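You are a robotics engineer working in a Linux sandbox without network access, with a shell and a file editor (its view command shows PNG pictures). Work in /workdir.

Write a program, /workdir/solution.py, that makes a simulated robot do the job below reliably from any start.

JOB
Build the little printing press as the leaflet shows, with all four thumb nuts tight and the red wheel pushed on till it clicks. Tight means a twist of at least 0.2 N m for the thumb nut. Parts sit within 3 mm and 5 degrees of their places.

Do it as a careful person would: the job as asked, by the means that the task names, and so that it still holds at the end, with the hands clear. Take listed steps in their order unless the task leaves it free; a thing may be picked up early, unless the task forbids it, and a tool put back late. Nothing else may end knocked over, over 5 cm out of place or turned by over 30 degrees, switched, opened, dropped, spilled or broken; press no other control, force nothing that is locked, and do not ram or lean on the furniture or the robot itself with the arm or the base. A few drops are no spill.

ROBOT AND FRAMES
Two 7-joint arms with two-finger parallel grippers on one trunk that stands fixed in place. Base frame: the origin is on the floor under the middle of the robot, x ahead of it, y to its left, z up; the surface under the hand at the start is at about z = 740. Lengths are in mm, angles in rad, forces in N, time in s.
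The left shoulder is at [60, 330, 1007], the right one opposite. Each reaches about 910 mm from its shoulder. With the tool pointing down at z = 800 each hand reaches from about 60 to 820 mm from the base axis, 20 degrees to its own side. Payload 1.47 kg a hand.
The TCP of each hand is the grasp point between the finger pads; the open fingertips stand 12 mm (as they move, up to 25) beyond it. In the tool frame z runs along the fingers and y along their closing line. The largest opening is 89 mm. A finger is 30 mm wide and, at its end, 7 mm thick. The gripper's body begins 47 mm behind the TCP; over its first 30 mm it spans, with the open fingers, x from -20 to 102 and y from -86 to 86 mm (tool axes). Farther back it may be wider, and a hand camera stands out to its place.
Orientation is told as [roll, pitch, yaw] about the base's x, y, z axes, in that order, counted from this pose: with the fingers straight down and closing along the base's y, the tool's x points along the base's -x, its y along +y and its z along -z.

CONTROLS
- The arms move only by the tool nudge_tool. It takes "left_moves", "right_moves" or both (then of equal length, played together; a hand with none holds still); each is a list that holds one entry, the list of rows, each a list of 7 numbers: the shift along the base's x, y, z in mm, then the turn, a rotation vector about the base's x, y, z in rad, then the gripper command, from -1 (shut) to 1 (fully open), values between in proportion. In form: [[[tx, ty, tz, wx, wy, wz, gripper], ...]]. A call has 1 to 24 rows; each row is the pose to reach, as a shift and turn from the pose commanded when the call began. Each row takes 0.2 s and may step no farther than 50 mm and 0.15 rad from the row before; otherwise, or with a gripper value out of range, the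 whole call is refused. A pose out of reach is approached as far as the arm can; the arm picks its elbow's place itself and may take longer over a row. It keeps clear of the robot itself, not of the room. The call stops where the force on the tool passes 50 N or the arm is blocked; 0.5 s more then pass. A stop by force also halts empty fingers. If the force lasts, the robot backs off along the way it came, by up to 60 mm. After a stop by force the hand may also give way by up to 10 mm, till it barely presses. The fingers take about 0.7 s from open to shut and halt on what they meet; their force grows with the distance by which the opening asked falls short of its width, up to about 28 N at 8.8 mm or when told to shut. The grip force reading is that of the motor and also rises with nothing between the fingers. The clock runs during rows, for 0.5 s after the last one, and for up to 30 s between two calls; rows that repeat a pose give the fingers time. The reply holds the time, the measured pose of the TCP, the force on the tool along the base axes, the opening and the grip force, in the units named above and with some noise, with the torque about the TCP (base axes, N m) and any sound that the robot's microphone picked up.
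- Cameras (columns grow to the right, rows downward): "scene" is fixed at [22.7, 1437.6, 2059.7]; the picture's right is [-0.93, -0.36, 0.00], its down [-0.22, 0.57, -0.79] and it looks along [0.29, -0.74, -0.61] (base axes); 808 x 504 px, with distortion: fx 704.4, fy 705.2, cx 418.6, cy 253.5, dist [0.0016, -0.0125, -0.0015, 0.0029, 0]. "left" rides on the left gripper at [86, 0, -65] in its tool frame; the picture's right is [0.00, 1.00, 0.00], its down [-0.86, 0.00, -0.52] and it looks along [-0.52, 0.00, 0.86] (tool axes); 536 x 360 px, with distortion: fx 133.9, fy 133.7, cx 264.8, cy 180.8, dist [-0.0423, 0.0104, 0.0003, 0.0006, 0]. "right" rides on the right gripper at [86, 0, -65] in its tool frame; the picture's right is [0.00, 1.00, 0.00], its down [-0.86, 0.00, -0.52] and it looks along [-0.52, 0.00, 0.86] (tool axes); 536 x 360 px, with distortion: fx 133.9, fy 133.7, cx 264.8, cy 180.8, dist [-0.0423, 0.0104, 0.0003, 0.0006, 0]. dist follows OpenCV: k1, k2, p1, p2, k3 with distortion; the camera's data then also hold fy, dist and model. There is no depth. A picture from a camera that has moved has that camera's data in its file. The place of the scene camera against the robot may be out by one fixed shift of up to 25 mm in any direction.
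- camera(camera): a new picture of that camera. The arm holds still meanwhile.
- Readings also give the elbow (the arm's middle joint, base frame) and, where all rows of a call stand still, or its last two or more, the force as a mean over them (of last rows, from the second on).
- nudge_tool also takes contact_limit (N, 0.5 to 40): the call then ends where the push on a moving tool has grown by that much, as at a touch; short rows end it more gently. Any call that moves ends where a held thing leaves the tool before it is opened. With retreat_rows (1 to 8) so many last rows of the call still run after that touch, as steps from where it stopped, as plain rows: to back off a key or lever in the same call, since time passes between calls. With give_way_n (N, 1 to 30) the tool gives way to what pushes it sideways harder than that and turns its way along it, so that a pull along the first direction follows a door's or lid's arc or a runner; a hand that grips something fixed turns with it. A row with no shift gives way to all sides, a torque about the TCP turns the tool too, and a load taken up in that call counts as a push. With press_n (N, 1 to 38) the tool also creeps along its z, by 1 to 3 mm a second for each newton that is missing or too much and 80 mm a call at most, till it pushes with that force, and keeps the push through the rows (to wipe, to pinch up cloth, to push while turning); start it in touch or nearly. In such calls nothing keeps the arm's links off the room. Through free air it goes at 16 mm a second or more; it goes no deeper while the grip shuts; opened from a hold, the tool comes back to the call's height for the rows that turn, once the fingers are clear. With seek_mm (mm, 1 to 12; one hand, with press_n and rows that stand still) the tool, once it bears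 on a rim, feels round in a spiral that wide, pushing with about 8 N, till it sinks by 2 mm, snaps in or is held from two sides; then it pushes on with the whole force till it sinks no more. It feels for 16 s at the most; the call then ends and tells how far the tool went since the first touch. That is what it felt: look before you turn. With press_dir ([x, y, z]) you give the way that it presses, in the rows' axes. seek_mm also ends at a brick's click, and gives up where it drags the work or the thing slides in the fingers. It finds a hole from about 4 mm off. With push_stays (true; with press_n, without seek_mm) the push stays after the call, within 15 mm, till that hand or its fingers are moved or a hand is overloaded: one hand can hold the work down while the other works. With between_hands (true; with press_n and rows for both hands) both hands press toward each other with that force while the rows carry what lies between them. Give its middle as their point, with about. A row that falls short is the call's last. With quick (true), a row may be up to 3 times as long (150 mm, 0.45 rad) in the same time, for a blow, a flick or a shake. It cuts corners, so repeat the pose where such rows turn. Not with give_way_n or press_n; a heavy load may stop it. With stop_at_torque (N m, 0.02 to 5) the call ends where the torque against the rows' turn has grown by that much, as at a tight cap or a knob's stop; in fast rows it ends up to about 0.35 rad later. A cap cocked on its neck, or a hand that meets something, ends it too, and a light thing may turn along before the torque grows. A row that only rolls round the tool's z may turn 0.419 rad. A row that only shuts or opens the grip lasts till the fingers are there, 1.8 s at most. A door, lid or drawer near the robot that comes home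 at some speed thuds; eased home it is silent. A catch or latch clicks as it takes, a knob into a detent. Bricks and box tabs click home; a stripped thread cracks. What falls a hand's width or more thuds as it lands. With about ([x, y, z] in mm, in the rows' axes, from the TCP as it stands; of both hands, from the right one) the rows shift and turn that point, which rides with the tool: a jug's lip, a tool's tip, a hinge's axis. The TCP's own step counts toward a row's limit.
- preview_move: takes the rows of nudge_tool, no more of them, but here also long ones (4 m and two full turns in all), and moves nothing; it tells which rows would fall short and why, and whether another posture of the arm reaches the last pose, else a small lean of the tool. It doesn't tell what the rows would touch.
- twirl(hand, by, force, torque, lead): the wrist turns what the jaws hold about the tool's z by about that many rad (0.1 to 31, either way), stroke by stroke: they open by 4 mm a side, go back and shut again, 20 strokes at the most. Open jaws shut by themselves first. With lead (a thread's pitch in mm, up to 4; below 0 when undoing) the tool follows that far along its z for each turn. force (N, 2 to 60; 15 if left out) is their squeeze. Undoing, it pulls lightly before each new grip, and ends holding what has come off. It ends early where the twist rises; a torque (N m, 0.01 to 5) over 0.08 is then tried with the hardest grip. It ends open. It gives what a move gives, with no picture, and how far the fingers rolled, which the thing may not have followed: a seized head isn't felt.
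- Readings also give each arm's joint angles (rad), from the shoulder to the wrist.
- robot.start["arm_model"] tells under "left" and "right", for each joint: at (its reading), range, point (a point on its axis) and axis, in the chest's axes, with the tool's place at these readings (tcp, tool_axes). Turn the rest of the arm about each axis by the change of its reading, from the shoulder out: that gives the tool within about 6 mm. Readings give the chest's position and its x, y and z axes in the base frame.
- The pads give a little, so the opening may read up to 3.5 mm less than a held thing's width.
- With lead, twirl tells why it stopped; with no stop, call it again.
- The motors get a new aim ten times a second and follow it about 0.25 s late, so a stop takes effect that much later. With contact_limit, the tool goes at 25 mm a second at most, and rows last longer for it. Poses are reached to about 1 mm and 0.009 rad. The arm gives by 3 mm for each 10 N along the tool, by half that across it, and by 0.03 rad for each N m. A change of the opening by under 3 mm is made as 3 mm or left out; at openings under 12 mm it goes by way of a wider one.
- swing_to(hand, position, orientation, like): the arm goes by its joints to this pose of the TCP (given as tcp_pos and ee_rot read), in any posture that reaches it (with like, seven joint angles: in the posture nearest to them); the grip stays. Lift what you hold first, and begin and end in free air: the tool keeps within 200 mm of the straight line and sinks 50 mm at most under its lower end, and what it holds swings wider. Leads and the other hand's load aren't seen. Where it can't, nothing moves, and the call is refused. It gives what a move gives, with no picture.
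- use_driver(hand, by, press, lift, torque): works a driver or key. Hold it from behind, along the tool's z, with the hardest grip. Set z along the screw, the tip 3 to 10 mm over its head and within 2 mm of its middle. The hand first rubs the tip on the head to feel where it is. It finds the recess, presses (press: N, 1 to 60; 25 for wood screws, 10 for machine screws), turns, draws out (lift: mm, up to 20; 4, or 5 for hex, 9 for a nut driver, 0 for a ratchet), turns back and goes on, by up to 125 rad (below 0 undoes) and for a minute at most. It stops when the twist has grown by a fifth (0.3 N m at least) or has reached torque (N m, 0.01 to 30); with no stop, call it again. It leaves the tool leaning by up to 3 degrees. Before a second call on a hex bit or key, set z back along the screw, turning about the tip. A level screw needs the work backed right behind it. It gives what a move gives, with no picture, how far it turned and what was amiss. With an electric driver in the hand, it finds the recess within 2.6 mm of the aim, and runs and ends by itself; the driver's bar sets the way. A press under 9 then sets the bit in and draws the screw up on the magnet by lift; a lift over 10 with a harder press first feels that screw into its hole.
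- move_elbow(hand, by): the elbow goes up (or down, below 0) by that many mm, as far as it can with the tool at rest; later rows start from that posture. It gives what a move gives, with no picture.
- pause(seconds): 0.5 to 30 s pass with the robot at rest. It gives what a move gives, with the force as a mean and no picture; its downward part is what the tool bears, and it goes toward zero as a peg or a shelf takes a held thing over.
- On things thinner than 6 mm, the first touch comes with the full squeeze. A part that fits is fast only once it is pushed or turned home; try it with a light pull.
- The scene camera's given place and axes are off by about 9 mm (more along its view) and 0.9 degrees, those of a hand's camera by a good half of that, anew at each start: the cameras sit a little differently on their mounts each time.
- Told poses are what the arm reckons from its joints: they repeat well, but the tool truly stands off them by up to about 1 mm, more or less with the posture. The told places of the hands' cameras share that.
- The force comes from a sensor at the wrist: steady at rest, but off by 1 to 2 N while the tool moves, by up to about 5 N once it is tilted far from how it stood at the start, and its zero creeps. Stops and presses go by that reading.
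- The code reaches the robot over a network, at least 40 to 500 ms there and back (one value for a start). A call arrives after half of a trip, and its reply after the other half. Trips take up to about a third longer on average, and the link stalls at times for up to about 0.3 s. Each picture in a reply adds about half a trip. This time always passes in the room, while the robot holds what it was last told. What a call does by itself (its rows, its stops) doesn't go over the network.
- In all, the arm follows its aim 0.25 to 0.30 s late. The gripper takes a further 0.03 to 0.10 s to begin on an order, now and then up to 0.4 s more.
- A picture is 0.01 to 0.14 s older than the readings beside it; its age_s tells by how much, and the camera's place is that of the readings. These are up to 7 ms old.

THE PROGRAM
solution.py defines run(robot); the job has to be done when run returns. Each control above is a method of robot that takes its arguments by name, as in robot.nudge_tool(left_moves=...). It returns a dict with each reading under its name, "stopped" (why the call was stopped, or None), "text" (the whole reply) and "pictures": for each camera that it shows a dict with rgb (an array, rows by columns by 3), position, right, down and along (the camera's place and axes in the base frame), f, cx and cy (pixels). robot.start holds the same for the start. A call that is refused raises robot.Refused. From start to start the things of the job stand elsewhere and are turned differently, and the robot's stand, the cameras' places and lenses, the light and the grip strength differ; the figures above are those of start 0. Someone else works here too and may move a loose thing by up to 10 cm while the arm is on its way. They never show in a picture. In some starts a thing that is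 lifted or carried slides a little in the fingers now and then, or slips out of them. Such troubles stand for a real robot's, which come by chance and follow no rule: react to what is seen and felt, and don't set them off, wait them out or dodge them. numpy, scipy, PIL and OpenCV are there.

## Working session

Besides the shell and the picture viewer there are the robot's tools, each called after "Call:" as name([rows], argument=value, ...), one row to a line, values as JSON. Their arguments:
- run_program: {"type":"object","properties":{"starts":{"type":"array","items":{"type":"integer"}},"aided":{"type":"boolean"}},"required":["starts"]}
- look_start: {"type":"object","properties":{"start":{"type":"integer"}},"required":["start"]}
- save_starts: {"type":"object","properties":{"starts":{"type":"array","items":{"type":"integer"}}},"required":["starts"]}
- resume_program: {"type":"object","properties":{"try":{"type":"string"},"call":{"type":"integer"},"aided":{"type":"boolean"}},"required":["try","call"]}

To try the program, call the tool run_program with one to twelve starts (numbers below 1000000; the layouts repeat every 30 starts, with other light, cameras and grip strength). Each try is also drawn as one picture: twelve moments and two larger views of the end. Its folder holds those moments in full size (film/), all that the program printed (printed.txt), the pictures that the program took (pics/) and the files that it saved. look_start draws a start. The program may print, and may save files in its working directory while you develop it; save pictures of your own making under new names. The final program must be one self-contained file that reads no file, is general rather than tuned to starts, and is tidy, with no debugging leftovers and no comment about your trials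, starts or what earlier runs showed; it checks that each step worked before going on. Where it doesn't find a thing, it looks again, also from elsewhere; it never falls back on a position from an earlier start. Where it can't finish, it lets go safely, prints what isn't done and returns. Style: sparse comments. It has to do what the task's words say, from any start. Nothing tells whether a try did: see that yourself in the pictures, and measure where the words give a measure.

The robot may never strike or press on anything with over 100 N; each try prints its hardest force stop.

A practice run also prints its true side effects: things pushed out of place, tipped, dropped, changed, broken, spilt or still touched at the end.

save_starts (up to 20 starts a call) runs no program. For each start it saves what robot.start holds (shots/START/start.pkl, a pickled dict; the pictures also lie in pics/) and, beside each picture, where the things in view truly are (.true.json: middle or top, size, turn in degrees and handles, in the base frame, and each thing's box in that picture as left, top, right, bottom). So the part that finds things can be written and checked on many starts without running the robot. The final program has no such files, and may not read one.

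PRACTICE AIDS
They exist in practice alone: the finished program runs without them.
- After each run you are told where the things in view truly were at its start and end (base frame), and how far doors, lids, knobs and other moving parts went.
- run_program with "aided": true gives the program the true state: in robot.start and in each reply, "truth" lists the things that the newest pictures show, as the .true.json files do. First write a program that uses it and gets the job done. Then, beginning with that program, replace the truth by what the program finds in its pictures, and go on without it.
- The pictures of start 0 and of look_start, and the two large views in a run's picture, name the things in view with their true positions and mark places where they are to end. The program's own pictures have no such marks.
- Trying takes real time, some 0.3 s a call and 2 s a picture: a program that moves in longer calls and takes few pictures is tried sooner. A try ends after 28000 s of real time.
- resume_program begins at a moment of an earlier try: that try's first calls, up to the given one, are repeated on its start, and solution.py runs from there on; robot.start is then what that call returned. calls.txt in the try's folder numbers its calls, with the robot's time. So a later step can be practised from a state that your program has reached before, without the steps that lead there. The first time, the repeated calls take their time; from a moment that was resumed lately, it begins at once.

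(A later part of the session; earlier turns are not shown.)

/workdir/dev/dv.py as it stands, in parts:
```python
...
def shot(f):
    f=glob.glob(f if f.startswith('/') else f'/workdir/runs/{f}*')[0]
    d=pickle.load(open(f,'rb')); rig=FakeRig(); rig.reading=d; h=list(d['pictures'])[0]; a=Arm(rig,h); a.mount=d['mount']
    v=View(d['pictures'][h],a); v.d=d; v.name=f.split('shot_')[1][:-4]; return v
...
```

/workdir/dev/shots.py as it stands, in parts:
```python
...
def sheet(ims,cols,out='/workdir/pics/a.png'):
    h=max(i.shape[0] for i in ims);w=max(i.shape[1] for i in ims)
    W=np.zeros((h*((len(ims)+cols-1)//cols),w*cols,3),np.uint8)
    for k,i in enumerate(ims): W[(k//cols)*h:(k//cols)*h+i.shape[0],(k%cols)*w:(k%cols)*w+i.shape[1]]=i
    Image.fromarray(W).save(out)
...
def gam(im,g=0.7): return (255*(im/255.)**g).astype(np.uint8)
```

```bash
cd /workdir/dev; cat src/e_eye.py; head -c 1500 src/e0_colours.py; echo; cat xlog.py; cat dv.py
```

```text
# ---------------------------------------------------------------- seeing

def table_grid(step, z=TABLE, x=(280, 880), y=(-700, 500)):
    return np.stack(np.meshgrid(np.arange(*x, step), np.arange(*y, step), [z], indexing="ij"), -1)[:, :, 0]


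def paint(image, points, value):
    cv2.fillConvexPoly(image, cv2.convexHull(np.round(points * 8).astype(np.int32)), value, cv2.LINE_8, 3)


def screened(eye, P, solids):
    """Which of these points lie behind these solids."""
    hidden, rays, ranges = np.zeros(len(P), bool), unit(P - eye), np.linalg.norm(P - eye, axis=1)
    for S, T in solids:
        offset = apply(T, S.middle) - eye
        near = ~hidden & (np.linalg.norm(np.cross(rays, offset), axis=1) < S.radius) & (ranges > np.linalg.norm(offset) - S.radius)
        if near.any():
            hidden[near] = S.cast(apply(inv(T), eye), rays[near] @ T[:3, :3])[0] < ranges[near] - 1.0
    return hidden


def showing(thing, tool, others):
    """The share of a part that the hand's camera would see from this tool pose."""
    P = apply(thing.T, thing.solid.probes[::len(thing.solid.probes) // 25])
    return 1 - screened(apply(tool, CAMERA), P, others).mean()


class View:
    """One picture of a hand camera."""

    def __init__(self, picture, arm):
        self.arm, self.tool, self.gap = arm, arm.T, arm.gap
        u, _, v = np.linalg.svd(np.array([picture["right"], picture["down"], picture["along"]], float).T)
        self.told = pose(picture["position"], u @ v)
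        self.focal = vec(picture["f"], picture.get("fy", picture["f"]))
        self.centre = vec(picture["cx"], picture["cy"])
        self.lens = np.array(picture.get("dist", np.zeros(5)), float)
        self.rgb = np.asarray(picture["rgb"][:int(self.centre[1] + 0.74 * self.focal[1])], np.float32) / 255
        self.linear = self.rgb ** 2.2
        self.size = vec(*self.rgb.shape[1::-1])
        self.fingers = (gripper(round(self.gap))[1], self.tool)

    @property
    def T(self):
        return self.told @ self.arm.mount

    def project(self, Q):
        """Pixels of points that are given in the camera's frame."""
        k1, k2, p1, p2, k3 = self.lens
        z = np.maximum(Q[..., 2], 1.0)
        x, y = Q[..., 0] / z, Q[..., 1] / z
        r2 = np.minimum(x * x + y * y, 6.5)
        f = 1 + r2 * (k1 + r2 * (k2 + r2 * k3))
        return np.stack([x * f + 2 * p1 * x * y + p2 * (r2 + 2 * x * x),
                         y * f + p1 * (r2 + 2 * y * y) + 2 * p2 * x * y], -1) * self.focal + self.centre

    def pixels(self, P):
        return self.project(apply(inv(self.T), P))

    def inside(self, uv, border=5):
        return np.all((uv > border) & (uv < self.size - border), -1)

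    def density(self, P):
        """Pixels per square millimetre at these points, as the camera faces them; nil outside the picture."""
        Q = apply(inv(self.T), P)
        return self.inside(self.project(Q)) * self.focal.prod() / np.sum(Q ** 2, -1)

    def odds(self):
        """For each stuff, the log odds that a pixel shows it."""
        q = np.log(cv2.GaussianBlur(self.rgb, (0, 0), 0.6) + 0.02)
        tone = np.dstack([q[..., 0] - q[..., 1], q[..., 2] - q[..., 1], q[..., 1]])
        uv = self.pixels(table_grid(12.0)).reshape(-1, 2)
        samples = self.sample(tone, uv[None, self.inside(uv)])[0]
        table = np.median(samples[np.argsort(np.abs(samples[:, :2] - PINE) @ (2, 1))[:int(0.7 * len(samples))]], 0)
        tone -= table
        bare = np.exp(-np.sum((tone / np.float32([0.07, 0.2, 1])) ** 2, 2, keepdims=True))
        small = cv2.resize(np.dstack([tone * bare, bare]), None, fx=0.25, fy=0.25, interpolation=cv2.INTER_AREA)
        small = cv2.GaussianBlur(small, (0, 0), 2.5) + 0.05 * cv2.GaussianBlur(small, (0, 0), 10)
        around = cv2.resize(small[..., :3] / (small[..., 3:] + 1e-3), tone.shape[1::-1])
        layer = np.tanh(np.dstack([tone - around, around + np.float32([0, 0, table[2] + 0.7])]) @ TONES[:-1] + TONES[-1])
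        p = {stuff: np.exp(layer @ np.float32(w[:-1]) + w[-1]) for stuff, w in STUFFS.items()}
        total = sum(p.values())
        odds = {stuff: np.clip(np.log(a / (0.6 * p["table"] + 0.04 * (total - a) + 1e-9)), -3, 3) for stuff, a in p.items()}
        return {**odds, "cap": -odds["red"]}

    def uncovered(self, solids):
        """A mask of the pixels that neither the gripper nor these solids fill."""
        mask = np.ones(self.rgb.shape[:2], np.float32)
        for S, T in [self.fingers, *solids]:
            for rings, _ in S.pieces:
                Q = apply(inv(self.T) @ T, rings.reshape(-1, 3))
                a, b = Q[Q[:, 2] > 5, None], Q[Q[:, 2] <= 5]
                if len(a):
                    cuts = a + (b - a) * (a[..., 2:] - 5) / (a[..., 2:] - b[:, 2:])
                    paint(mask, self.project(np.vstack([a[:, 0], cuts.reshape(-1, 3)])), 0)
        return mask

    def hidden(self, P, others):
        return screened(self.T[:3, 3], P, [self.fingers, *others])

    def edges(self, S, M, others, most=350):
        """The clean visible edges of S at pose M in the camera's frame: points, pixels, outward normals, stuffs."""
        eye = inv(M)[:3, 3]
        facing = np.einsum("nij,nj->ni", S.flanks, S.points - eye) < 0
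        sharp = np.sum(S.flanks[:, 0] * S.flanks[:, 1], 1) < 0.8
        Q = apply(M, S.points)
        i = np.nonzero(((facing[:, 0] != facing[:, 1]) | facing[:, 0] & sharp) & self.inside(self.project(Q)))[0]
        i = i[::max(1, len(i) // (3 * most), int(0.5 * np.linalg.norm(eye - S.middle) / self.focal[0]))]
        ranges = np.linalg.norm(Q[i], axis=1)
        across = np.cross(unit(S.points[i] - eye), S.tangents[i])
        keep = (S.cast(eye, unit(S.points[i] - eye))[0] > ranges - 0.4) & (np.linalg.norm(across, axis=1) > 0.25)
        P, along, across = S.points[i][keep], S.tangents[i][keep], unit(across[keep])
        uv = self.project(apply(M, P))
        normal = unit(self.project(apply(M, P + 0.1 * along)) - uv)[:, ::-1] * (-1, 1)
        pixel = across * (0.1 / np.sum((self.project(apply(M, P + 0.1 * across)) - uv) * normal, 1))[:, None]
        a, b, c, d = (S.cast(eye, unit(P + pixel * s - eye)) for s in (-1.5, -0.05, 0.05, 1.5))

        def same(p, q):
            smooth = (np.sum(p[2] * q[2], 1) > 0.75) & (np.abs(np.minimum(p[0], 1e4) - np.minimum(q[0], 1e4)) < 15)
            return (S.stuff[p[1]] == S.stuff[q[1]]) & ((p[1] < 0) | smooth)

        outline = S.stuff[b[1]] != S.stuff[c[1]]
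        plain = (S.stuff[a[1]] == S.stuff[b[1]]) & (S.stuff[c[1]] == S.stuff[d[1]])
        keep = np.where(outline, plain, ~same(b, c) & same(a, b) & same(c, d))
        for s in (-2, 2):
            keep[keep] = ~self.hidden(apply(self.T @ M, (P + pixel * s)[keep]), others)
        flip = b[0] > c[0]
        normal[flip] *= -1
        stuff = S.stuff[np.where(flip, c[1], b[1])]
        keep &= stuff != "wood"
        return P[keep], uv[keep], normal[keep], stuff[keep], outline[keep]

    def sample(self, image, uv, border=cv2.BORDER_REPLICATE):
        uv = uv.astype(np.float32)
        return cv2.remap(image, uv[..., 0], uv[..., 1], cv2.INTER_LINEAR, borderMode=border)

    def steps(self, uv, normal, stuff, outline, reach):
        """Offset and strength of the likeliest colour step along each normal; an outline has its stuff within."""
        s = np.arange(-reach - 1, reach + 1.01, 0.25)
        line = uv[:, None] + s[:, None] * normal[:, None]
        profile = sum(self.sample(self.linear, line + k * normal[:, None, ::-1] * (-1, 1)) for k in (-1, 0, 1)) / 3
        ahead, behind, s = profile[:, 6:], profile[:, :-6], s[3:-3]
        slope = np.linalg.norm(ahead - behind, axis=2)
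        contrast = np.linalg.norm(np.log((ahead + 0.015) / (behind + 0.015)), axis=2)
        peak = (slope[:, 1:-1] >= slope[:, 2:]) & (slope[:, 1:-1] > slope[:, :-2])
        fitting = np.full(contrast.shape, 0.6 if reach <= 4 else 0.0)
        for name in STUFFS.keys() & set(stuff[outline]):
            i = outline & (stuff == name)
            within, beyond = (self.sample(self.odds[name], line[i, 3:-3] + d * normal[i, None]) for d in (-1.3, 1.3))
            fitting[i] = np.clip(0.45 + 0.1 * within + 0.15 * (within - beyond), 0.1, 1)
        merit = peak * (np.minimum(contrast, 1) * fitting * np.exp(-(s / reach) ** 2))[:, 1:-1]
        row, j = np.arange(len(uv)), merit.argmax(1) + 1
        left, top, right = slope[row, j - 1], slope[row, j], slope[row, j + 1]
        offset = s[j] + np.clip(0.125 * (left - right) / np.minimum(left - 2 * top + right, -1e-9), -0.25, 0.25)
        return offset, np.clip(contrast[row, j] / 0.4, 0, 1) ** 2 * fitting[row, j] * (merit.max(1) > 0)


def align(S, views, place, sigma, reaches, others=()):
    """Fits parameters so that the edges of S at place(x, k), in camera k's frame, lie on those in the pictures.

    Also tells what share of the outline was met, and the parameters' remaining spread."""
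    sigma = np.array(sigma, float)
    x, support, H = np.zeros(len(sigma)), 0.0, np.eye(len(sigma))
    for reach in reaches:
        found = []
        for k, view in enumerate(views):
            P, uv, normal, stuff, outline = view.edges(S, place(x * sigma, k), others)
            if len(P):
                offset, weight = view.steps(uv, normal, stuff, outline, reach)
                found.append((k, P, uv + normal * offset[:, None], normal, weight, outline))
        if not found:
            return x * sigma, 0.0, sigma

        def misses(y):
            return np.concatenate([np.sum((views[k].project(apply(place(y * sigma, k), P)) - uv) * n, 1)
                                   for k, P, uv, n, _, _ in found])

        weight, outline = (np.concatenate([f[j] for f in found]) for j in (4, 5))
        miss = misses(x)
        J = np.array([misses(x + 1e-3 * e) - miss for e in np.eye(len(x))]).T * 1e3
        step = np.zeros(len(x))
        for scale in reach * np.linspace(0.6, 0.25, 6):
            w = weight / (1 + ((miss + J @ step) / max(scale, 0.5)) ** 2) ** 2 / (0.25 * reach) ** 2 / 3
            H = J.T @ (J * w[:, None]) + np.eye(len(x))
            step = -np.linalg.solve(H, J.T @ (w * miss) + x)
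        x = x + step
        support = float(np.sum(weight * np.exp(-((miss + J @ step) / 0.8) ** 2)) / (np.where(outline, 1, 0.6).sum() + 3))
    return x * sigma, support, np.sqrt(np.diag(np.linalg.inv(H))) * sigma


def settle(S, T, views, sigma, reaches=(3, 2, 1.5, 1.5), others=()):
    cameras = [inv(view.T) for view in views]
    d, support, spread_ = align(S, views, lambda x, k: cameras[k] @ nudged(T, x, S.middle), sigma, reaches, others)
    return nudged(T, d, S.middle), support, spread_


def calibrate(views, F, reaches):
    """Finds the frame's pose together with the camera's true place on its hand."""
    arm = views[0].arm
    cameras = [view.T for view in views]
    sigma = [6, 6, 0.3, 0.001, 0.001, 0.03] + [4, 4, 5, 0.01, 0.01, 0.01] + [0.3, 0.3, 0.3, 1e-3, 1e-3, 1e-3] * len(views)

    def place(x, k):
        return inv(cameras[k] @ twist(x[6:12]) @ twist(x[12 + 6 * k:18 + 6 * k])) @ F @ twist(x[:6])

    x, support, _ = align(FRAME, views, place, sigma, reaches)
    arm.mount = arm.mount @ twist(x[6:12])
    return F @ twist(x[:6]), support


# ---------------------------------------------------------------- colours

# A one-layer network: a pixel's colour against the table's (TONES), to the stuff that it shows (STUFFS).
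TONES = np.float32([
    [0.78, -11.14, 13.97, 6.07, 2.27, -0.11, -1.25, -10.01, 3.71, 13.38, -13.84],
    [0.65, -1.91, -2.89, 1.43, -0.16, -6.66, -1.19, -1.14, 1.55, 0.38, -0.79],
    [-1.82, -0.51, 4.16, 2.34, 0.52, -0.59, 1.78, 0.72, 0.66, 1.33, -3.08],
    [-0.98, -9.81, 4.67, 7.60, -81.35, 5.72, 7.30, -18.56, 0.84, 10.23, -0.91],
    [1.43, -4.02, -1.93, -1.10, -9.67, -0.87, 1.80, -5.02, 4.15, 3.07, -0.51],
    [-0.41, -0.46, 0.67, 0.93, -0.42, -1.35, 1.35, 0.45, 0.76, 0.59, -1.46],
    [-1.76, 1.18, -0.64, 0.53, 0.31, 1.98, 0.03, 0.42, 1.28, 0.62, 2.79],
])
STUFFS = {
    "table": [-1.94, -0.13, -2.63, 2.47, -0.14, 3.89, -0.81, 3.85, -3.56, 6.65, -1.61, -2.17],
    "wood": [0.13, 1.59, 1.00, 2.80, -0.52, -0.11, 1.32, -4.83, 0.10, 0.78, 3.46, -2.07],
    "green": [0.50, -1.38, -1.44, -4.64, 0.52, 0.59, 3.71, 1.02, -1.31, -2.36, -0.00, 0.10],
    "red": [-0.29, 0.73, 1.99, 4.84, -1.61, -0.14, -3.44, 0.50, 0.54, 1.21, -0.98, -0.89],
    "orange": [-3.19, -5.56, -0.23, -1.51, -0.81, 2.94, 3.49, -0.43, -1.73, -0.02, -3.05, 1.52],
    "brown": [-3.74, -5.40, 0.06, 2.69, 0.10, 0.68, -1.46, -3.13, -2.52, -3.26, 3.20, 0.27],
    "yellow": [2.76, 2.12, 2.32, -3.20, 0.95, 1.42, 5.26, 2.65, 1.09, 1.37, 0.46, -0.13],
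    "bronze": [0.51, -0.14, 1.17, -0.35, 1.22, 3.73, 4.44, -1.70, -1.20, -0.67, 0.50,
import pickle, time, traceback
np.set_printoptions(suppress=True,linewidth=200,precision=2)
NAMES={'bronze bearing':'bronze bearing','drive roller':'drive roller','orange guide roller':'guide roller','brown press bed':'bed','dark top roller':'top roller','white bearing':'white bearing','black bridge':'bridge','thumb nut':'thumb nut','red hand wheel':'wheel'}
LOGF=open('log.txt','a'); X=dict(calls=0,rig=None,depth=0,tag='')
def log(*a):
    r=X['rig']; print(f"{X['calls']:4d} {r.reading['time_s'] if r else 0:6.0f} "+'  '*X['depth']+' '.join(str(x) for x in a),file=LOGF,flush=True)
def dd(A,B): return np.r_[A[:3,3]-B[:3,3],np.degrees(rotvec(A[:3,:3]@B[:3,:3].T))].round(1)
def true_err(thing,T=None):
    c=[t for t in X['rig'].reading.get('truth',[]) if NAMES.get(t['name'])==thing.kind.name]
    if not c: return ''
    T=thing.T if T is None else T
    P=apply(T,thing.solid.corners); m=(P.min(0)+P.max(0))/2 if thing.kind is not DRIVE else apply(T,thing.solid.middle)
    t=min(c,key=lambda t:np.linalg.norm(t['centre']-m)); return f"truth-est {(t['centre']-m).round(1)}"
def show(a):
    if isinstance(a,Thing): return f"{a.kind.name}@{a.middle.round()}"
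    if isinstance(a,Kind): return a.name
    if isinstance(a,Arm): return a.hand
    if isinstance(a,np.ndarray) and a.shape==(2,): return str(a.round())
    if isinstance(a,Plan):
        lean=lambda T:np.degrees(stance(T)[3:]).round()
        return f"<{a.arm.hand} {show(a.thing)} w{a.width} gap{a.gap:.0f} d{a.drop:.0f} {lean(a.thing.T@a.turn@a.hold)}->{lean(a.goal@a.hold)}>"
    if isinstance(a,(int,float,str)): return str(round(a,2) if isinstance(a,float) else a)
    return ''
def wrapm(cls,name,after=None,quiet=False):
    f=getattr(cls,name)
    def g(self,*a,**k):
        if name=='search' and not any(map(self.missing,a[0])): return True
        if not quiet: log(name,*filter(None,map(show,a))); X['depth']+=1
        old=X['tag']; X['tag']=name if not quiet else old
        try:
            r=f(self,*a,**k)
            if after: after(self,r,*a)
            return r
        except (Trouble,Stuck) as e:
            if not getattr(e,'told',0): log('!!',type(e).__name__,e); e.told=1
            raise
        finally:
            X['tag']=old
            if not quiet: X['depth']-=1
    setattr(cls,name,g)
_call=Rig.call
def call(self,name,**k):
    X['rig']=self; X['calls']+=1
    r=_call(self,name,**k)
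    st=r.get('stopped')
    if st and not('contact_limit' in k or 'stop_at_torque' in k) or 'out of reach' in r['text'] or r.get('heard'):
        log('..',name,'stop=',st,'heard=',r.get('heard'),'REACH' if 'out of reach' in r['text'] else '',[(a.hand,a.T[:3,3].round(),a.force.round()) for a in self.arms if a is self.busy])
    if name=='swing_to': log('swing',k['hand'])
    if X['tag']=='tighten' and name=='nudge_tool' and self.busy:
        a=self.busy; n=min((t for t in self.things if t.kind is NUT),key=lambda t:np.linalg.norm(t.middle-a.T[:3,3]))
        X.setdefault('tw',[]).append(('S' if st else 's' if 'stop_at_torque' in k else '')+'%.2f'%(a.get('ft_torque')[2]+np.cross(a.T[:3,3]-n.T[:3,3],a.force)[2]/1000))
    return r
Rig.call=call
_look=Rig.look
def look(self,arm):
    v=_look(self,arm); d=dict(self.reading); d.update(mount=arm.mount,leaflet=self.leaflet,F=self.F,things=[(t.kind.name,t.T,t.seat) for t in self.things],load=(arm.load.kind.name,arm.load.hold,arm.load.width) if arm.load else None)
    d['index']=self.loose(arm.load.kind).index(arm.load) if arm.load and arm.load.seat is None else 0
    d['pictures']={arm.hand:d['pictures'][arm.hand]}
    pickle.dump(d,open(f"shot_{X['calls']:04d}_{arm.hand}_{X['tag']}.pkl",'wb')); return v
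Rig.look=look
def save_state(self):
    pickle.dump(dict(reading={k:v for k,v in self.reading.items() if k!='pictures'},F=self.F,leaflet=self.leaflet,mounts=[a.mount for a in self.arms],asked=[a.asked for a in self.arms],busy=self.busy and self.busy.hand,things=[(t.kind.name,t.T,t.seat) for t in self.things],rests=[([k.name for k in KINDS if k.rest is S][0],T) for S,T in self.rests],slots=[(k.name,T) for k,T in self.slots],open=[(k.name,s) for k,s in self.open],model=self.robot.start['arm_model'] if 'arm_model' in self.robot.start else None),open(f"state_{X['calls']:04d}.pkl",'wb'))
_persist=Builder.persist
def persist(self,step,*a):
    if self.F is not None and not any(arm.load for arm in self.arms): save_state(self)
    return _persist(self,step,*a)
Builder.persist=persist
wrapm(Rig,'survey',lambda s,r:log('F',s.F[:3,3],round(np.degrees(heading(s.F)),2),s.leaflet[:2,3],len(s.things),'things',[k.name for k in KINDS if len(s.loose(k))<len(k.seats)]))
wrapm(Rig,'search',lambda s,r,*a:log('searched',r)); wrapm(Rig,'forget')
def lie(t): return round(float(np.degrees(np.arccos(np.clip(t.T[2,2],-1,1)))))
wrapm(Rig,'search_near',lambda s,r,p:log('near',p.round(),[f"{show(t)} lie{lie(t)} {true_err(t)}" for t in s.things if t.seat is None and np.linalg.norm(t.middle[:2]-p)<120],'missing',[k.name for k in KINDS if s.missing(k)]))
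wrapm(Builder,'slide',lambda s,r,t,*a:log('slid',dd(t.T,s.F)[:3],true_err(t))); wrapm(Builder,'rake'); wrapm(Builder,'drag'); wrapm(Builder,'plan_drag',lambda s,r,t:log('drag plan',r[0] and show(r[0]),r[1]),True); wrapm(Builder,'put_back'); wrapm(Builder,'confirm',None,True); wrapm(Builder,'make_room')
wrapm(Builder,'mount'); wrapm(Builder,'shift'); wrapm(Builder,'set_down'); wrapm(Builder,'set_in'); wrapm(Builder,'centre_bed',lambda s,r:log('bed',dd(s.seated(BED,0).T,s.seat_pose(BED,0)),true_err(s.seated(BED,0))))
wrapm(Builder,'take',lambda s,r,p,*a:log('held gap',p.arm.gap,true_err(p.thing)))
wrapm(Builder,'push_home',lambda s,r,t:log('pushed'))
wrapm(Builder,'tighten',lambda s,r,t:log('tight',*X.pop('tw')))
wrapm(Builder,'plan_stroke',lambda s,r,t:log('stroke',r[0].hand,len(r[1]),np.degrees(stance(r[1][0])[3:]).round()),True)
wrapm(Builder,'plan_push',lambda s,r,t,*p:log('push',r[0].hand,np.degrees(stance(r[1])[3:]).round()),True)
wrapm(Builder,'gauge',lambda s,r,t,*a:log('gauge',r[0].round(1),round(r[1],2),np.round(r[2],1),true_err(t)),True)
wrapm(Builder,'recover',None,True)
_sl=Builder.sight_load
def sight_load(self,arm,view):
    h=arm.load.hold; r=_sl(self,arm,view); log('load',round(r,2),dd(arm.load.hold,h),true_err(arm.load)); return r
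Builder.sight_load=sight_load
wrapm(Builder,'sight_frame',lambda s,r,v:log('frame',dd(r,s.F)[:3]),True)
_sg=Builder.sight_loose
def sight_loose(self,thing,view,*a):
    T=thing.T; _sg(self,thing,view,*a); log('examine',round(max(X['find'][-2:]),2),dd(thing.T,T),true_err(thing))
Builder.sight_loose=sight_loose
_fi=Find.__init__
def fi(self,*a,**k):
    _fi(self,*a,**k); X['find']=X.get('find',[])[-3:]+[self.mark]
Find.__init__=fi
_creep=Arm.creep
def creep(self,*goals,**k):
    goal=goals[-1]; f=self.force; r=_creep(self,*goals,**k); log('creep',dd(self.T,goal)[:3],(self.force-f).round(1),'STOP' if self.rig.reading['stopped'] else ''); return r
Arm.creep=creep
_run=run
def run(robot):
    t0=time.process_time()
    try: _run(robot)
    except Exception: log(traceback.format_exc()); raise
    log('end; cpu',round(time.process_time()-t0),'MB',__import__('resource').getrusage(0).ru_maxrss//1000)
import sys,glob,pickle,time,json
for f in sorted(glob.glob('/workdir/dev/src/*.py')): exec(compile(open(f).read(),f,'exec'))
from shots import sheet,gam
np.set_printoptions(suppress=True,linewidth=200,precision=2)
class FakeRig: pass
def dataset(run):
    rig=FakeRig(); arms={}; views=[]; truth={}
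    for f in sorted(glob.glob(f'/workdir/runs/{run}/shot_*.pkl')):
        d=pickle.load(open(f,'rb')); rig.reading=d; h=list(d['pictures'])[0]
        if h not in arms: arms[h]=Arm(rig,h)
        v=View(d['pictures'][h],arms[h]); v.name=f.split('shot_')[1][:-4]; views.append(v)
        for t in d.get('truth',[]): truth[(t['name'],tuple(t['centre']))]=t
    return arms,views,list(truth.values())
def overlay(v,items,size=500,pad=8,others=()):
    E=[v.edges(S,inv(v.T)@T,others) for S,T in items]; uv=np.vstack([e[1] for e in E]); o=np.concatenate([e[4] for e in E])
    if not len(uv): return np.zeros((10,10,3),np.uint8)
    x0,y0=np.maximum(uv.min(0)-pad,0).astype(int); x1,y1=(uv.max(0)+pad).astype(int)
    sub=(v.rgb[y0:y1,x0:x1]*255).astype(np.uint8); z=size/max(sub.shape[:2])
    im=gam(cv2.resize(sub,None,fx=z,fy=z,interpolation=cv2.INTER_CUBIC))
    for p,a in zip(uv,o): cv2.circle(im,tuple(np.round(((p-[x0,y0]+.5)*z-.5)*16).astype(int).tolist()),14,(255,0,0) if a else (0,255,255),-1,cv2.LINE_AA,4)
    return im[::-1,::-1].copy()
NAMES={'bronze bearing':'bronze bearing','drive roller':'drive roller','orange guide roller':'guide roller','brown press bed':'bed','dark top roller':'top roller','white bearing':'white bearing','black bridge':'bridge','thumb nut':'thumb nut','red hand wheel':'wheel'}
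KIND={k.name:k for k in KINDS}; SOL={k.name:k.solid for k in KINDS}
def true_pose(t):
    k=NAMES[t['name']]; S=SOL[k]; R=rot(EZ*np.radians(t['yaw']+90))
    return k,pose(np.array(t['centre'])-R@S.middle,R)
def crop(v,c,size,n=520,g=0.7,items=(),others=()):
    eye=v.T[:3,3]; d=unit(np.array(c,float)-eye); ex=-v.T[:3,0]; ex=unit(ex-d*(ex@d)); ey=np.cross(d,ex)
    a=np.linspace(-size/2,size/2,n); P=np.array(c)+a[None,:,None]*ex+a[:,None,None]*ey
    uv=v.project(apply(inv(v.T),P)).astype(np.float32)
    im=gam((np.clip(cv2.remap(v.rgb,uv[...,0],uv[...,1],cv2.INTER_CUBIC),0,1)*255).astype(np.uint8),g)
    for S,T in items:
        e=v.edges(S,inv(v.T)@T,others); r=apply(T,e[0])-eye; r=r/(r@d)[:,None]*np.linalg.norm(np.array(c)-eye)
        for p,o in zip(np.c_[r@ex,r@ey]/size*(n-1)+(n-1)/2,e[4]): cv2.circle(im,tuple(np.round(p*16).astype(int).tolist()),14,(255,0,0) if o else (0,255,255),-1,cv2.LINE_AA,4)
    return im
def shot(f):
    f=glob.glob(f if f.startswith('/') else f'/workdir/runs/{f}*')[0]
    d=pickle.load(open(f,'rb')); rig=FakeRig(); rig.reading=d; h=list(d['pictures'])[0]; a=Arm(rig,h); a.mount=d['mount']
    v=View(d['pictures'][h],a); v.d=d; v.name=f.split('shot_')[1][:-4]; return v
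def scene(f):
    """A Builder as it stood at a saved shot, and the view."""
    f=glob.glob(f'/workdir/runs/{f}*')[0]; d=pickle.load(open(f,'rb'))
    bot=FakeRig(); bot.start=d; bot.Refused=KeyError; B=Builder(bot); B.leaflet=d.get('leaflet',flat(210,-60,0)); B.F=d['F']; h=list(d['pictures'])[0]
    for n,T,seat in d['things']: t=Thing(KIND[n],T); t.seat=seat; B.things.append(t)
    a=B.arms[HANDS.index(h)]; a.mount=d['mount']
    if d.get('load'):
        n,hold,w=d['load']; c=B.loose(KIND[n]); a.load=t=c[d.get('index',0)]; t.hold,t.width=hold,w
    v=View(d['pictures'][h],a); v.d=d; return B,a,v
def state(f,reading=None):
    d=pickle.load(open(sorted(glob.glob(f'/workdir/runs/{f}*'))[0],'rb')); bot=FakeRig(); bot.start=d.get('reading',reading); bot.Refused=KeyError; B=Builder(bot); B.leaflet=d.get('leaflet',flat(210,-60,0)); B.F=d['F']
    for n,T,seat in d['things']: t=Thing(KIND[n],T); t.seat=seat; B.things.append(t)
    B.rests=[(KIND[n].rest,T) for n,T in d['rests']]; B.slots=[(KIND[n],T) for n,T in d['slots']]; B.open=[(KIND[n],s) for n,s in d['open']]
    for a,m,g in zip(B.arms,d['mounts'],d['asked']): a.mount=m; a.asked=g
    B.busy=d['busy'] and B.arms[HANDS.index(d['busy'])]
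    return B
```

```bash
cd /workdir/dev; python summ.py 037 | grep -v truth-est | cut -c1-220 | awk '/^== 037_start1104/{p=1} /^== 037_start1106/{p=0} p'; ls /workdir/runs | tail -14; grep -h "tight" /workdir/runs/037_start1099/printed.txt | cut -c1-250 | head -20
```

```text
== 037_start1104  788   2134 end; cpu 55
  122 mount bed 0: !! Trouble the bed lies otherwise
  129 mount bed 0: load 0.37 [ 1.7  1.4  5.4 -2.4  1.1  1. ] 
  146 mount bed 0: load 0.31 [ 0.3  0.4  0.6 -0.4  0.3  0.2] 
  166 mount bed 0: load 0.25 [ 0.2  0.5  0.  -0.5 -0.3  0.3] 
  190 mount bed 0: !! Trouble the bed does not go in
  190 mount bed 0: put_back right
  193 mount bed 0: load 0.44 [-10.1  -0.9   9.2   1.4  -0.1  -1.2] 
  197 mount bed 0: 18 stops
  200 mount bed 0: !! Trouble the bed lies otherwise
  235 centre_bed: bed [ -0.1  -0.5   0.    0.6   0.2 180. ] 
  246 mount top roller 0: load 0.3 [-0.3 -0.1  0.2 -0.  -0.5 -0. ] 
  290 push_home white bearing: !! Trouble the white bearing does not go home
  302 push_home white bearing: !! Trouble the white bearing does not go home
  317 push_home white bearing: !! Trouble the white bearing does not go home
  332 push_home white bearing: !! Trouble the white bearing does not go home
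  390 push_home white bearing: !! Trouble the white bearing does not go home
  401 push_home white bearing: !! Trouble the white bearing does not go home
  426 mount bridge 0: !! Trouble the bridge was missed
  433 mount bridge 0: near [ 483. -461.] ['bridge@[ 483. -461.  752.] lie0 '] missing []
  438 mount bridge 0: .. nudge_tool stop= stopped in row 1 (right hand): the force on the tool passed its limit at 50 N (the readings are from after the stop); the commande
  439 mount bridge 0: !! Trouble the bridge slipped
  439 mount bridge 0: put_back right
  779 push_home wheel: snap
  780 push_home wheel: .. nudge_tool stop= stopped in row 24 (left hand): the held thing left the tool; the commanded pose is now the measured one heard= None  [('left', arr
  787 centre_bed: bed [ -0.1  -0.9   0.    0.6   0.2 180. ] 
  tighten calls [49, 49, 42, 46]
036_start1069
036_start1078
037_start1084
037_start1093
037_start1095
037_start1096
037_start1098
037_start1099
037_start1100
037_start1101
037_start1103
037_start1104
037_start1106
037_start1107
```

```bash
cd /workdir/runs/037_start1104; ls | head -5; awk '$1>=236 && $1<=460' log.txt | cut -c1-190 | head -190
```

```text
calls.txt
film
film.png
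log.txt
pics
 239    565     examine 0.51 [-0.5  0.1  0.3 -0.   0.  -0.3] 
 240    571     creep [-0.2 -0.1  0.1] [0.  0.  0.2] 
 242    575     held gap 40.0 
 242    575   set_in <left top roller@[643. 152. 768.] w40 gap64 d0 [  -3.   10. -164.]->[-12. -10.   1.]> 0
 246    589     load 0.3 [-0.3 -0.1  0.2 -0.  -0.5 -0. ] 
 246    589     frame [ 1.5 -0.6  0.1]
 249    597     creep [ 0.1 -0.2  1.6] [-0.1  0.2  2.8] 
 252    601 frame [ 1.7 -0.7  0.2]
 252    601 gauge [ 0.4  1.1 -3. ] 0.39 2.1 
 252    601 slide top roller@[ 649. -149.  848.] 10
 252    601   take <right top roller@[ 649. -149.  848.] w40 gap64 d64 [ -0.   0. 180.]->[ -0.   0. 180.]> 0
 254    608     swing left
 258    620     creep [-0.3 -0.6  0.6] [ 0.   0.1 -0.2] 
 259    621     held gap 40.0 
 263    630   slid [ -3.6   0.3 108. ] 
 263    630 mount white bearing 0
 263    630   take <right white bearing@[ 638. -524.  753.] w18.7 gap43 d19 [  -0.   -0. -133.]->[ -0.   0. -90.]>
 266    635     examine 0.56 [ 1.   1.5 -0.8 -0.   0.  -0.2] 
 267    641     creep [ 0.  -0.1  0.1] [ 0.2  0.  -0.2] 
 269    644     held gap 18.9 
 269    644   set_in <right white bearing@[ 639. -523.  752.] w18.7 gap43 d19 [  -0.    0. -134.]->[ -0.   0. -90.]> 0
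 272    651     load 0.7 [-0.5 -0.3 -0.2  0.   0.1 -0. ] 
 272    651     frame [ 0.3 -0.1 -0.2]
 275    657     creep [ 0.2 -0.5 -0.2] [ 0.  -0.1  0.1] 
 278    661 frame [0.5 0.  0.4]
 278    661 gauge [-0.2 -0.2 -0.9] 0.87 2.6 
 278    661 push_home white bearing@[ 709. -150.  853.]
 278    661   push right [   0.   -5. -180.]
 281    670   creep [ 0.   0.2 -0. ] [ 0.  -0.4  0. ] 
 290    685   !! Trouble the white bearing does not go home
 291    685 frame [ 0.8 -0.4  0.1]
 291    685 gauge [-0.6 -0.1 -0.3] 0.75 1.9 
 291    685 push_home white bearing@[ 709. -150.  853.]
 291    685   push right [   0.   -5. -180.]
 293    690   creep [-0.2  0.4 -0.7] [-0.2  0.1  0.2] 
 302    706   !! Trouble the white bearing does not go home
 303    706 frame [ 0.8 -0.5 -0.1]
 303    706 gauge [-0.8 -0.  -0.6] 0.72 1.7 
 303    706 push_home white bearing@[ 709. -150.  853.]
 303    706   push right [ -2.  -5. -20.]
 305    712   swing right
 307    717   creep [-0.2  0.1  0.8] [0.2 0.  0.1] 
 317    734   !! Trouble the white bearing does not go home
 318    734 frame [-1.  -0.3 -0.5]
 318    734 gauge [ 0.5 -0.  -0.6] 0.86 2.3 
 318    734 push_home white bearing@[ 709. -150.  853.]
 318    734   push right [   0.  -40. -180.]
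 320    741   swing right
 322    746   creep [-0.2  0.   0.5] [-0.2 -0.2 -0.2] 
 332    763   !! Trouble the white bearing does not go home
 336    771 swing right
 338    773 frame [-0.5 -0.1 -0.1]
 338    773 gauge [0.2 0.1 0. ] 0.8 2.3 
 338    773 push_home white bearing@[ 709. -150.  853.]
 338    773   push left [  0. -35.   0.]
 342    786   creep [0.2 0.2 2.4] [-0.8  0.5  2.8] 
 350    799   pushed
 350    799 slide top roller@[ 645. -149.  848.] 10
 350    799   take <right top roller@[ 645. -149.  848.] w40 gap64 d64 [ -0.  -5. 180.]->[ -0.  -5. 180.]> 0
 354    816     creep [-0.7  0.2  0.1] [-0.1 -0.2  0.3] 
 355    817     held gap 40.0 
 361    831   slid [  1.3   0.2 108. ] 
 361    831 mount white bearing 1
 361    831   take <right white bearing@[ 579. -374.  754.] w18.7 gap43 d19 [   0.   -0. -172.]->[ -0.   0. -90.]>
 364    835     examine 0.56 [ 1.   0.4 -0.5 -0.   0.  -0.2] 
 365    841     creep [-0.9  0.2 -1.3] [-0.1  0.2 -0.5] 
 367    845     held gap 18.9 
 367    845   set_in <right white bearing@[ 580. -373.  753.] w18.7 gap43 d19 [   0.   -0. -172.]->[ -0.   0. -90.]> 1
 370    852     load 0.67 [ 0.2 -0.4  0.2  0.  -0.  -0. ] 
 370    852     frame [0.2 0.4 0.2]
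 373    857     creep [ 0.8 -0.   9.1] [-0.1 -0.1  0.2] STOP
 375    864     creep [-0.6 -0.1 -0.6] [-0.6  0.   0.5] 
 378    868 frame [0.3 0.3 0.2]
 378    868 gauge [-0.5 -0.1 -0.7] 0.75 2.5 
 378    868 push_home white bearing@[ 589. -149.  853.]
 378    868   push right [   0.    5. -180.]
 381    877   creep [-0.2 -0.2 -0.3] [0.2 0.  0.2] 
 390    892   !! Trouble the white bearing does not go home
 391    892 frame [ 1.2 -0.9 -0.6]
 391    892 gauge [-0.4 -0.1 -0.5] 0.74 1.7 
 391    892 push_home white bearing@[ 589. -149.  853.]
 391    892   push right [   0.  -20. -180.]
 393    898   creep [-0.   0.2  0.4] [ 0.4 -0.1  0.1] 
 401    912   !! Trouble the white bearing does not go home
 405    920 frame [-0.6 -0.3 -0. ]
 405    920 gauge [ 0.5 -0.3 -0.6] 0.64 1.5 
 405    920 push_home white bearing@[ 589. -149.  853.]
 405    920   push left [   0.  -15. -180.]
 407    927   swing left
 409    932   creep [ 0.2 -0.2  1.9] [-0.7  0.7  2.9] 
 416    944   pushed
 416    944 mount bridge 0
 416    944   take <right bridge@[ 482. -461.  753.] w20.0 gap44 d0 [  0.   0. 145.]->[-0.  0. 90.]>
 418    950     swing left
 422    957     examine 0.5 [ 1.8  0.2 -0.  -0.  -0.   0.1] 
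 423    963     creep [ 0.3 -0.2  0.2] [0.2 0.1 0.1] 
 426    968     forget bridge@[ 483. -461.  753.] True
 426    968     !! Trouble the bridge was missed
 426    968 search_near [ 483. -461.]
 433    982   near [ 483. -461.] ['bridge@[ 483. -461.  752.] lie0 '] missing []
 433    982 mount bridge 0
 433    982   take <right bridge@[ 483. -461.  752.] w20.0 gap44 d0 [ -0.  -0. -37.]->[-0.  0. 90.]>
 436    990     examine 0.54 [ 0.1 -0.1  0.5  0.   0.  -0.1] 
 437    996     creep [-0.4  0.8  0.6] [ 0.2 -0.1 -0.2] 
 438    997     .. nudge_tool stop= stopped in row 1 (right hand): the force on the tool passed its limit at 50 N (the readings are from after the stop); the commanded pose is now the measur
 439    999     !! Trouble the bridge slipped
 439    999 put_back right
 439    999   set_down right
 441   1000     load 0.66 [-0.3 -0.6 -0.4  0.   0.2 -0.1] 
 443   1005     creep [-0.2 -0.2  5. ] [0.2 0.  0.6] STOP
 445   1009 mount bridge 0
 445   1009   take <right bridge@[ 483. -461.  753.] w20.0 gap44 d0 [  0.   0. -37.]->[-0.  0. 90.]>
 448   1012     examine 0.55 [ 0.2 -0.2  0.4  0.   0.1 -0.1] 
 449   1018     creep [ 0.3 -0.1 -0.3] [-0.3 -0.2  0.4] 
 451   1022     held gap 20.1 
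 451   1022   set_in <right bridge@[ 483. -461.  753.] w20.0 gap44 d0 [  0.   0. -37.]->[-0.  0. 90.]> 0
 456   1036     load 0.62 [ 0.5  0.3 -0.1 -0.   0.5  0.1] 
 456   1036     frame [ 0.1 -1.4  0. ]
 459   1041     creep [ 0.7  0.5 24. ] [-0.2 -0.2 -0.1] STOP
```

```bash
cd /workdir/runs/037_start1104; sed -n '280,292p;343,351p;423,427p;437,440p' calls.txt | cut -c1-420; grep -n "^ *[0-9]* *[0-9]* *F " log.txt; cat printed.txt | head -30 | cut -c1-300
```

```text
280 666.9 s nudge_tool
281 670.1 s nudge_tool
282 671.5 s nudge_tool
283 672.9 s nudge_tool
284 674.3 s nudge_tool
285 675.7 s nudge_tool
286 677.1 s nudge_tool
287 678.5 s nudge_tool
288 679.9 s nudge_tool
289 683.7 s nudge_tool
290 685.2 s nudge_tool
291 685.5 s camera
292 687.3 s nudge_tool
343 787.4 s nudge_tool
344 788.8 s nudge_tool
345 790.2 s nudge_tool
346 791.6 s nudge_tool
347 793.0 s nudge_tool
348 794.4 s nudge_tool
349 797.8 s nudge_tool
350 799.4 s nudge_tool
351 804.5 s nudge_tool
423 963.3 s nudge_tool
424 964.7 s nudge_tool
425 966.3 s nudge_tool
426 968.0 s nudge_tool
427 969.4 s nudge_tool
437 995.5 s nudge_tool
438 996.7 s nudge_tool
439 998.9 s nudge_tool
440 1000.2 s nudge_tool
5:  27     52   F [ 648.68 -149.6   739.86] -0.07 [221.  -6.] 16 things []
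```

```bash
cd /workdir/dev; export OMP_NUM_THREADS=1 OPENBLAS_NUM_THREADS=1; ls /workdir/runs/037_start1104/ | grep shot_0[234] | tr '\n' ' '; cat > t_x.py <<'E'
from dv import *
ims=[]
for n in ('0278','0291','0303','0318','0338','0391','0422','0436','0441'):
    v=shot('037_start1104/shot_'+n); h=v.arm.hand; d=v.d
    print(n,h,d[h+'_finger_gap'],d[h+'_gripper_force'],d[h+'_tcp_pos'],d[h+'_force'],d[h+'_ft_torque'])
    ims.append(gam((v.rgb*255).astype(np.uint8))[::-1,::-1].copy())
sheet(ims,3,'/workdir/pics/a.png')
E
python t_x.py
```

```text
shot_0200_right_take.pkl shot_0202_right_take.pkl shot_0207_right_set_in.pkl shot_0221_right_.pkl shot_0225_right_centre_bed.pkl shot_0235_right_centre_bed.pkl shot_0239_left_take.pkl shot_0246_left_set_in.pkl shot_0252_left_.pkl shot_0266_right_take.pkl shot_0272_right_set_in.pkl shot_0278_right_.pkl shot_0291_right_.pkl shot_0303_right_.pkl shot_0318_right_.pkl shot_0333_right_.pkl shot_0338_right_.pkl shot_0364_right_take.pkl shot_0370_right_set_in.pkl shot_0378_right_.pkl shot_0391_right_.pkl shot_0402_right_.pkl shot_0405_right_.pkl shot_0422_right_take.pkl shot_0429_right_search_near.pkl shot_0431_right_search_near.pkl shot_0433_right_search_near.pkl shot_0436_right_take.pkl shot_0441_right_set_down.pkl shot_0448_right_take.pkl shot_0456_right_set_in.pkl shot_0465_right_.pkl shot_0468_right_take.pkl shot_0476_right_set_in.pkl shot_0482_right_.pkl shot_0485_right_take.pkl shot_0493_right_set_in.pkl shot_0499_right_.pkl 0278 right 27.5 0.1 [709.6, -148.9, 940.9] [-0.1, -0.3, -1.1] [0.06, 0.0, 0.01]
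0291 right 0.0 22.7 [722.1, -149.8, 916.4] [0.0, 0.2, -1.2] [-0.02, -0.03, 0.0]
0303 right 0.0 23.2 [722.1, -149.6, 916.8] [-0.1, 0.4, -1.4] [-0.05, -0.03, 0.0]
0318 right 0.0 22.4 [721.7, -154.5, 916.1] [-0.2, 0.2, -1.3] [-0.04, -0.04, 0.0]
0338 right 88.7 0.0 [658.9, -149.6, 934.9] [-0.3, 0.1, -1.2] [-0.01, -0.04, 0.01]
0391 right 0.0 23.1 [576.4, -149.1, 917.3] [0.0, 0.6, -1.3] [-0.07, 0.0, 0.02]
0422 right 43.5 0.1 [481.0, -460.7, 823.1] [-0.3, 0.2, -1.5] [-0.03, -0.06, 0.01]
0436 right 43.5 0.1 [483.4, -461.2, 822.1] [-0.4, 0.1, -1.2] [-0.02, -0.06, 0.01]
0441 right 13.9 28.4 [484.6, -461.5, 794.1] [-0.3, 0.2, -2.0] [-0.04, -0.07, 0.01]
```

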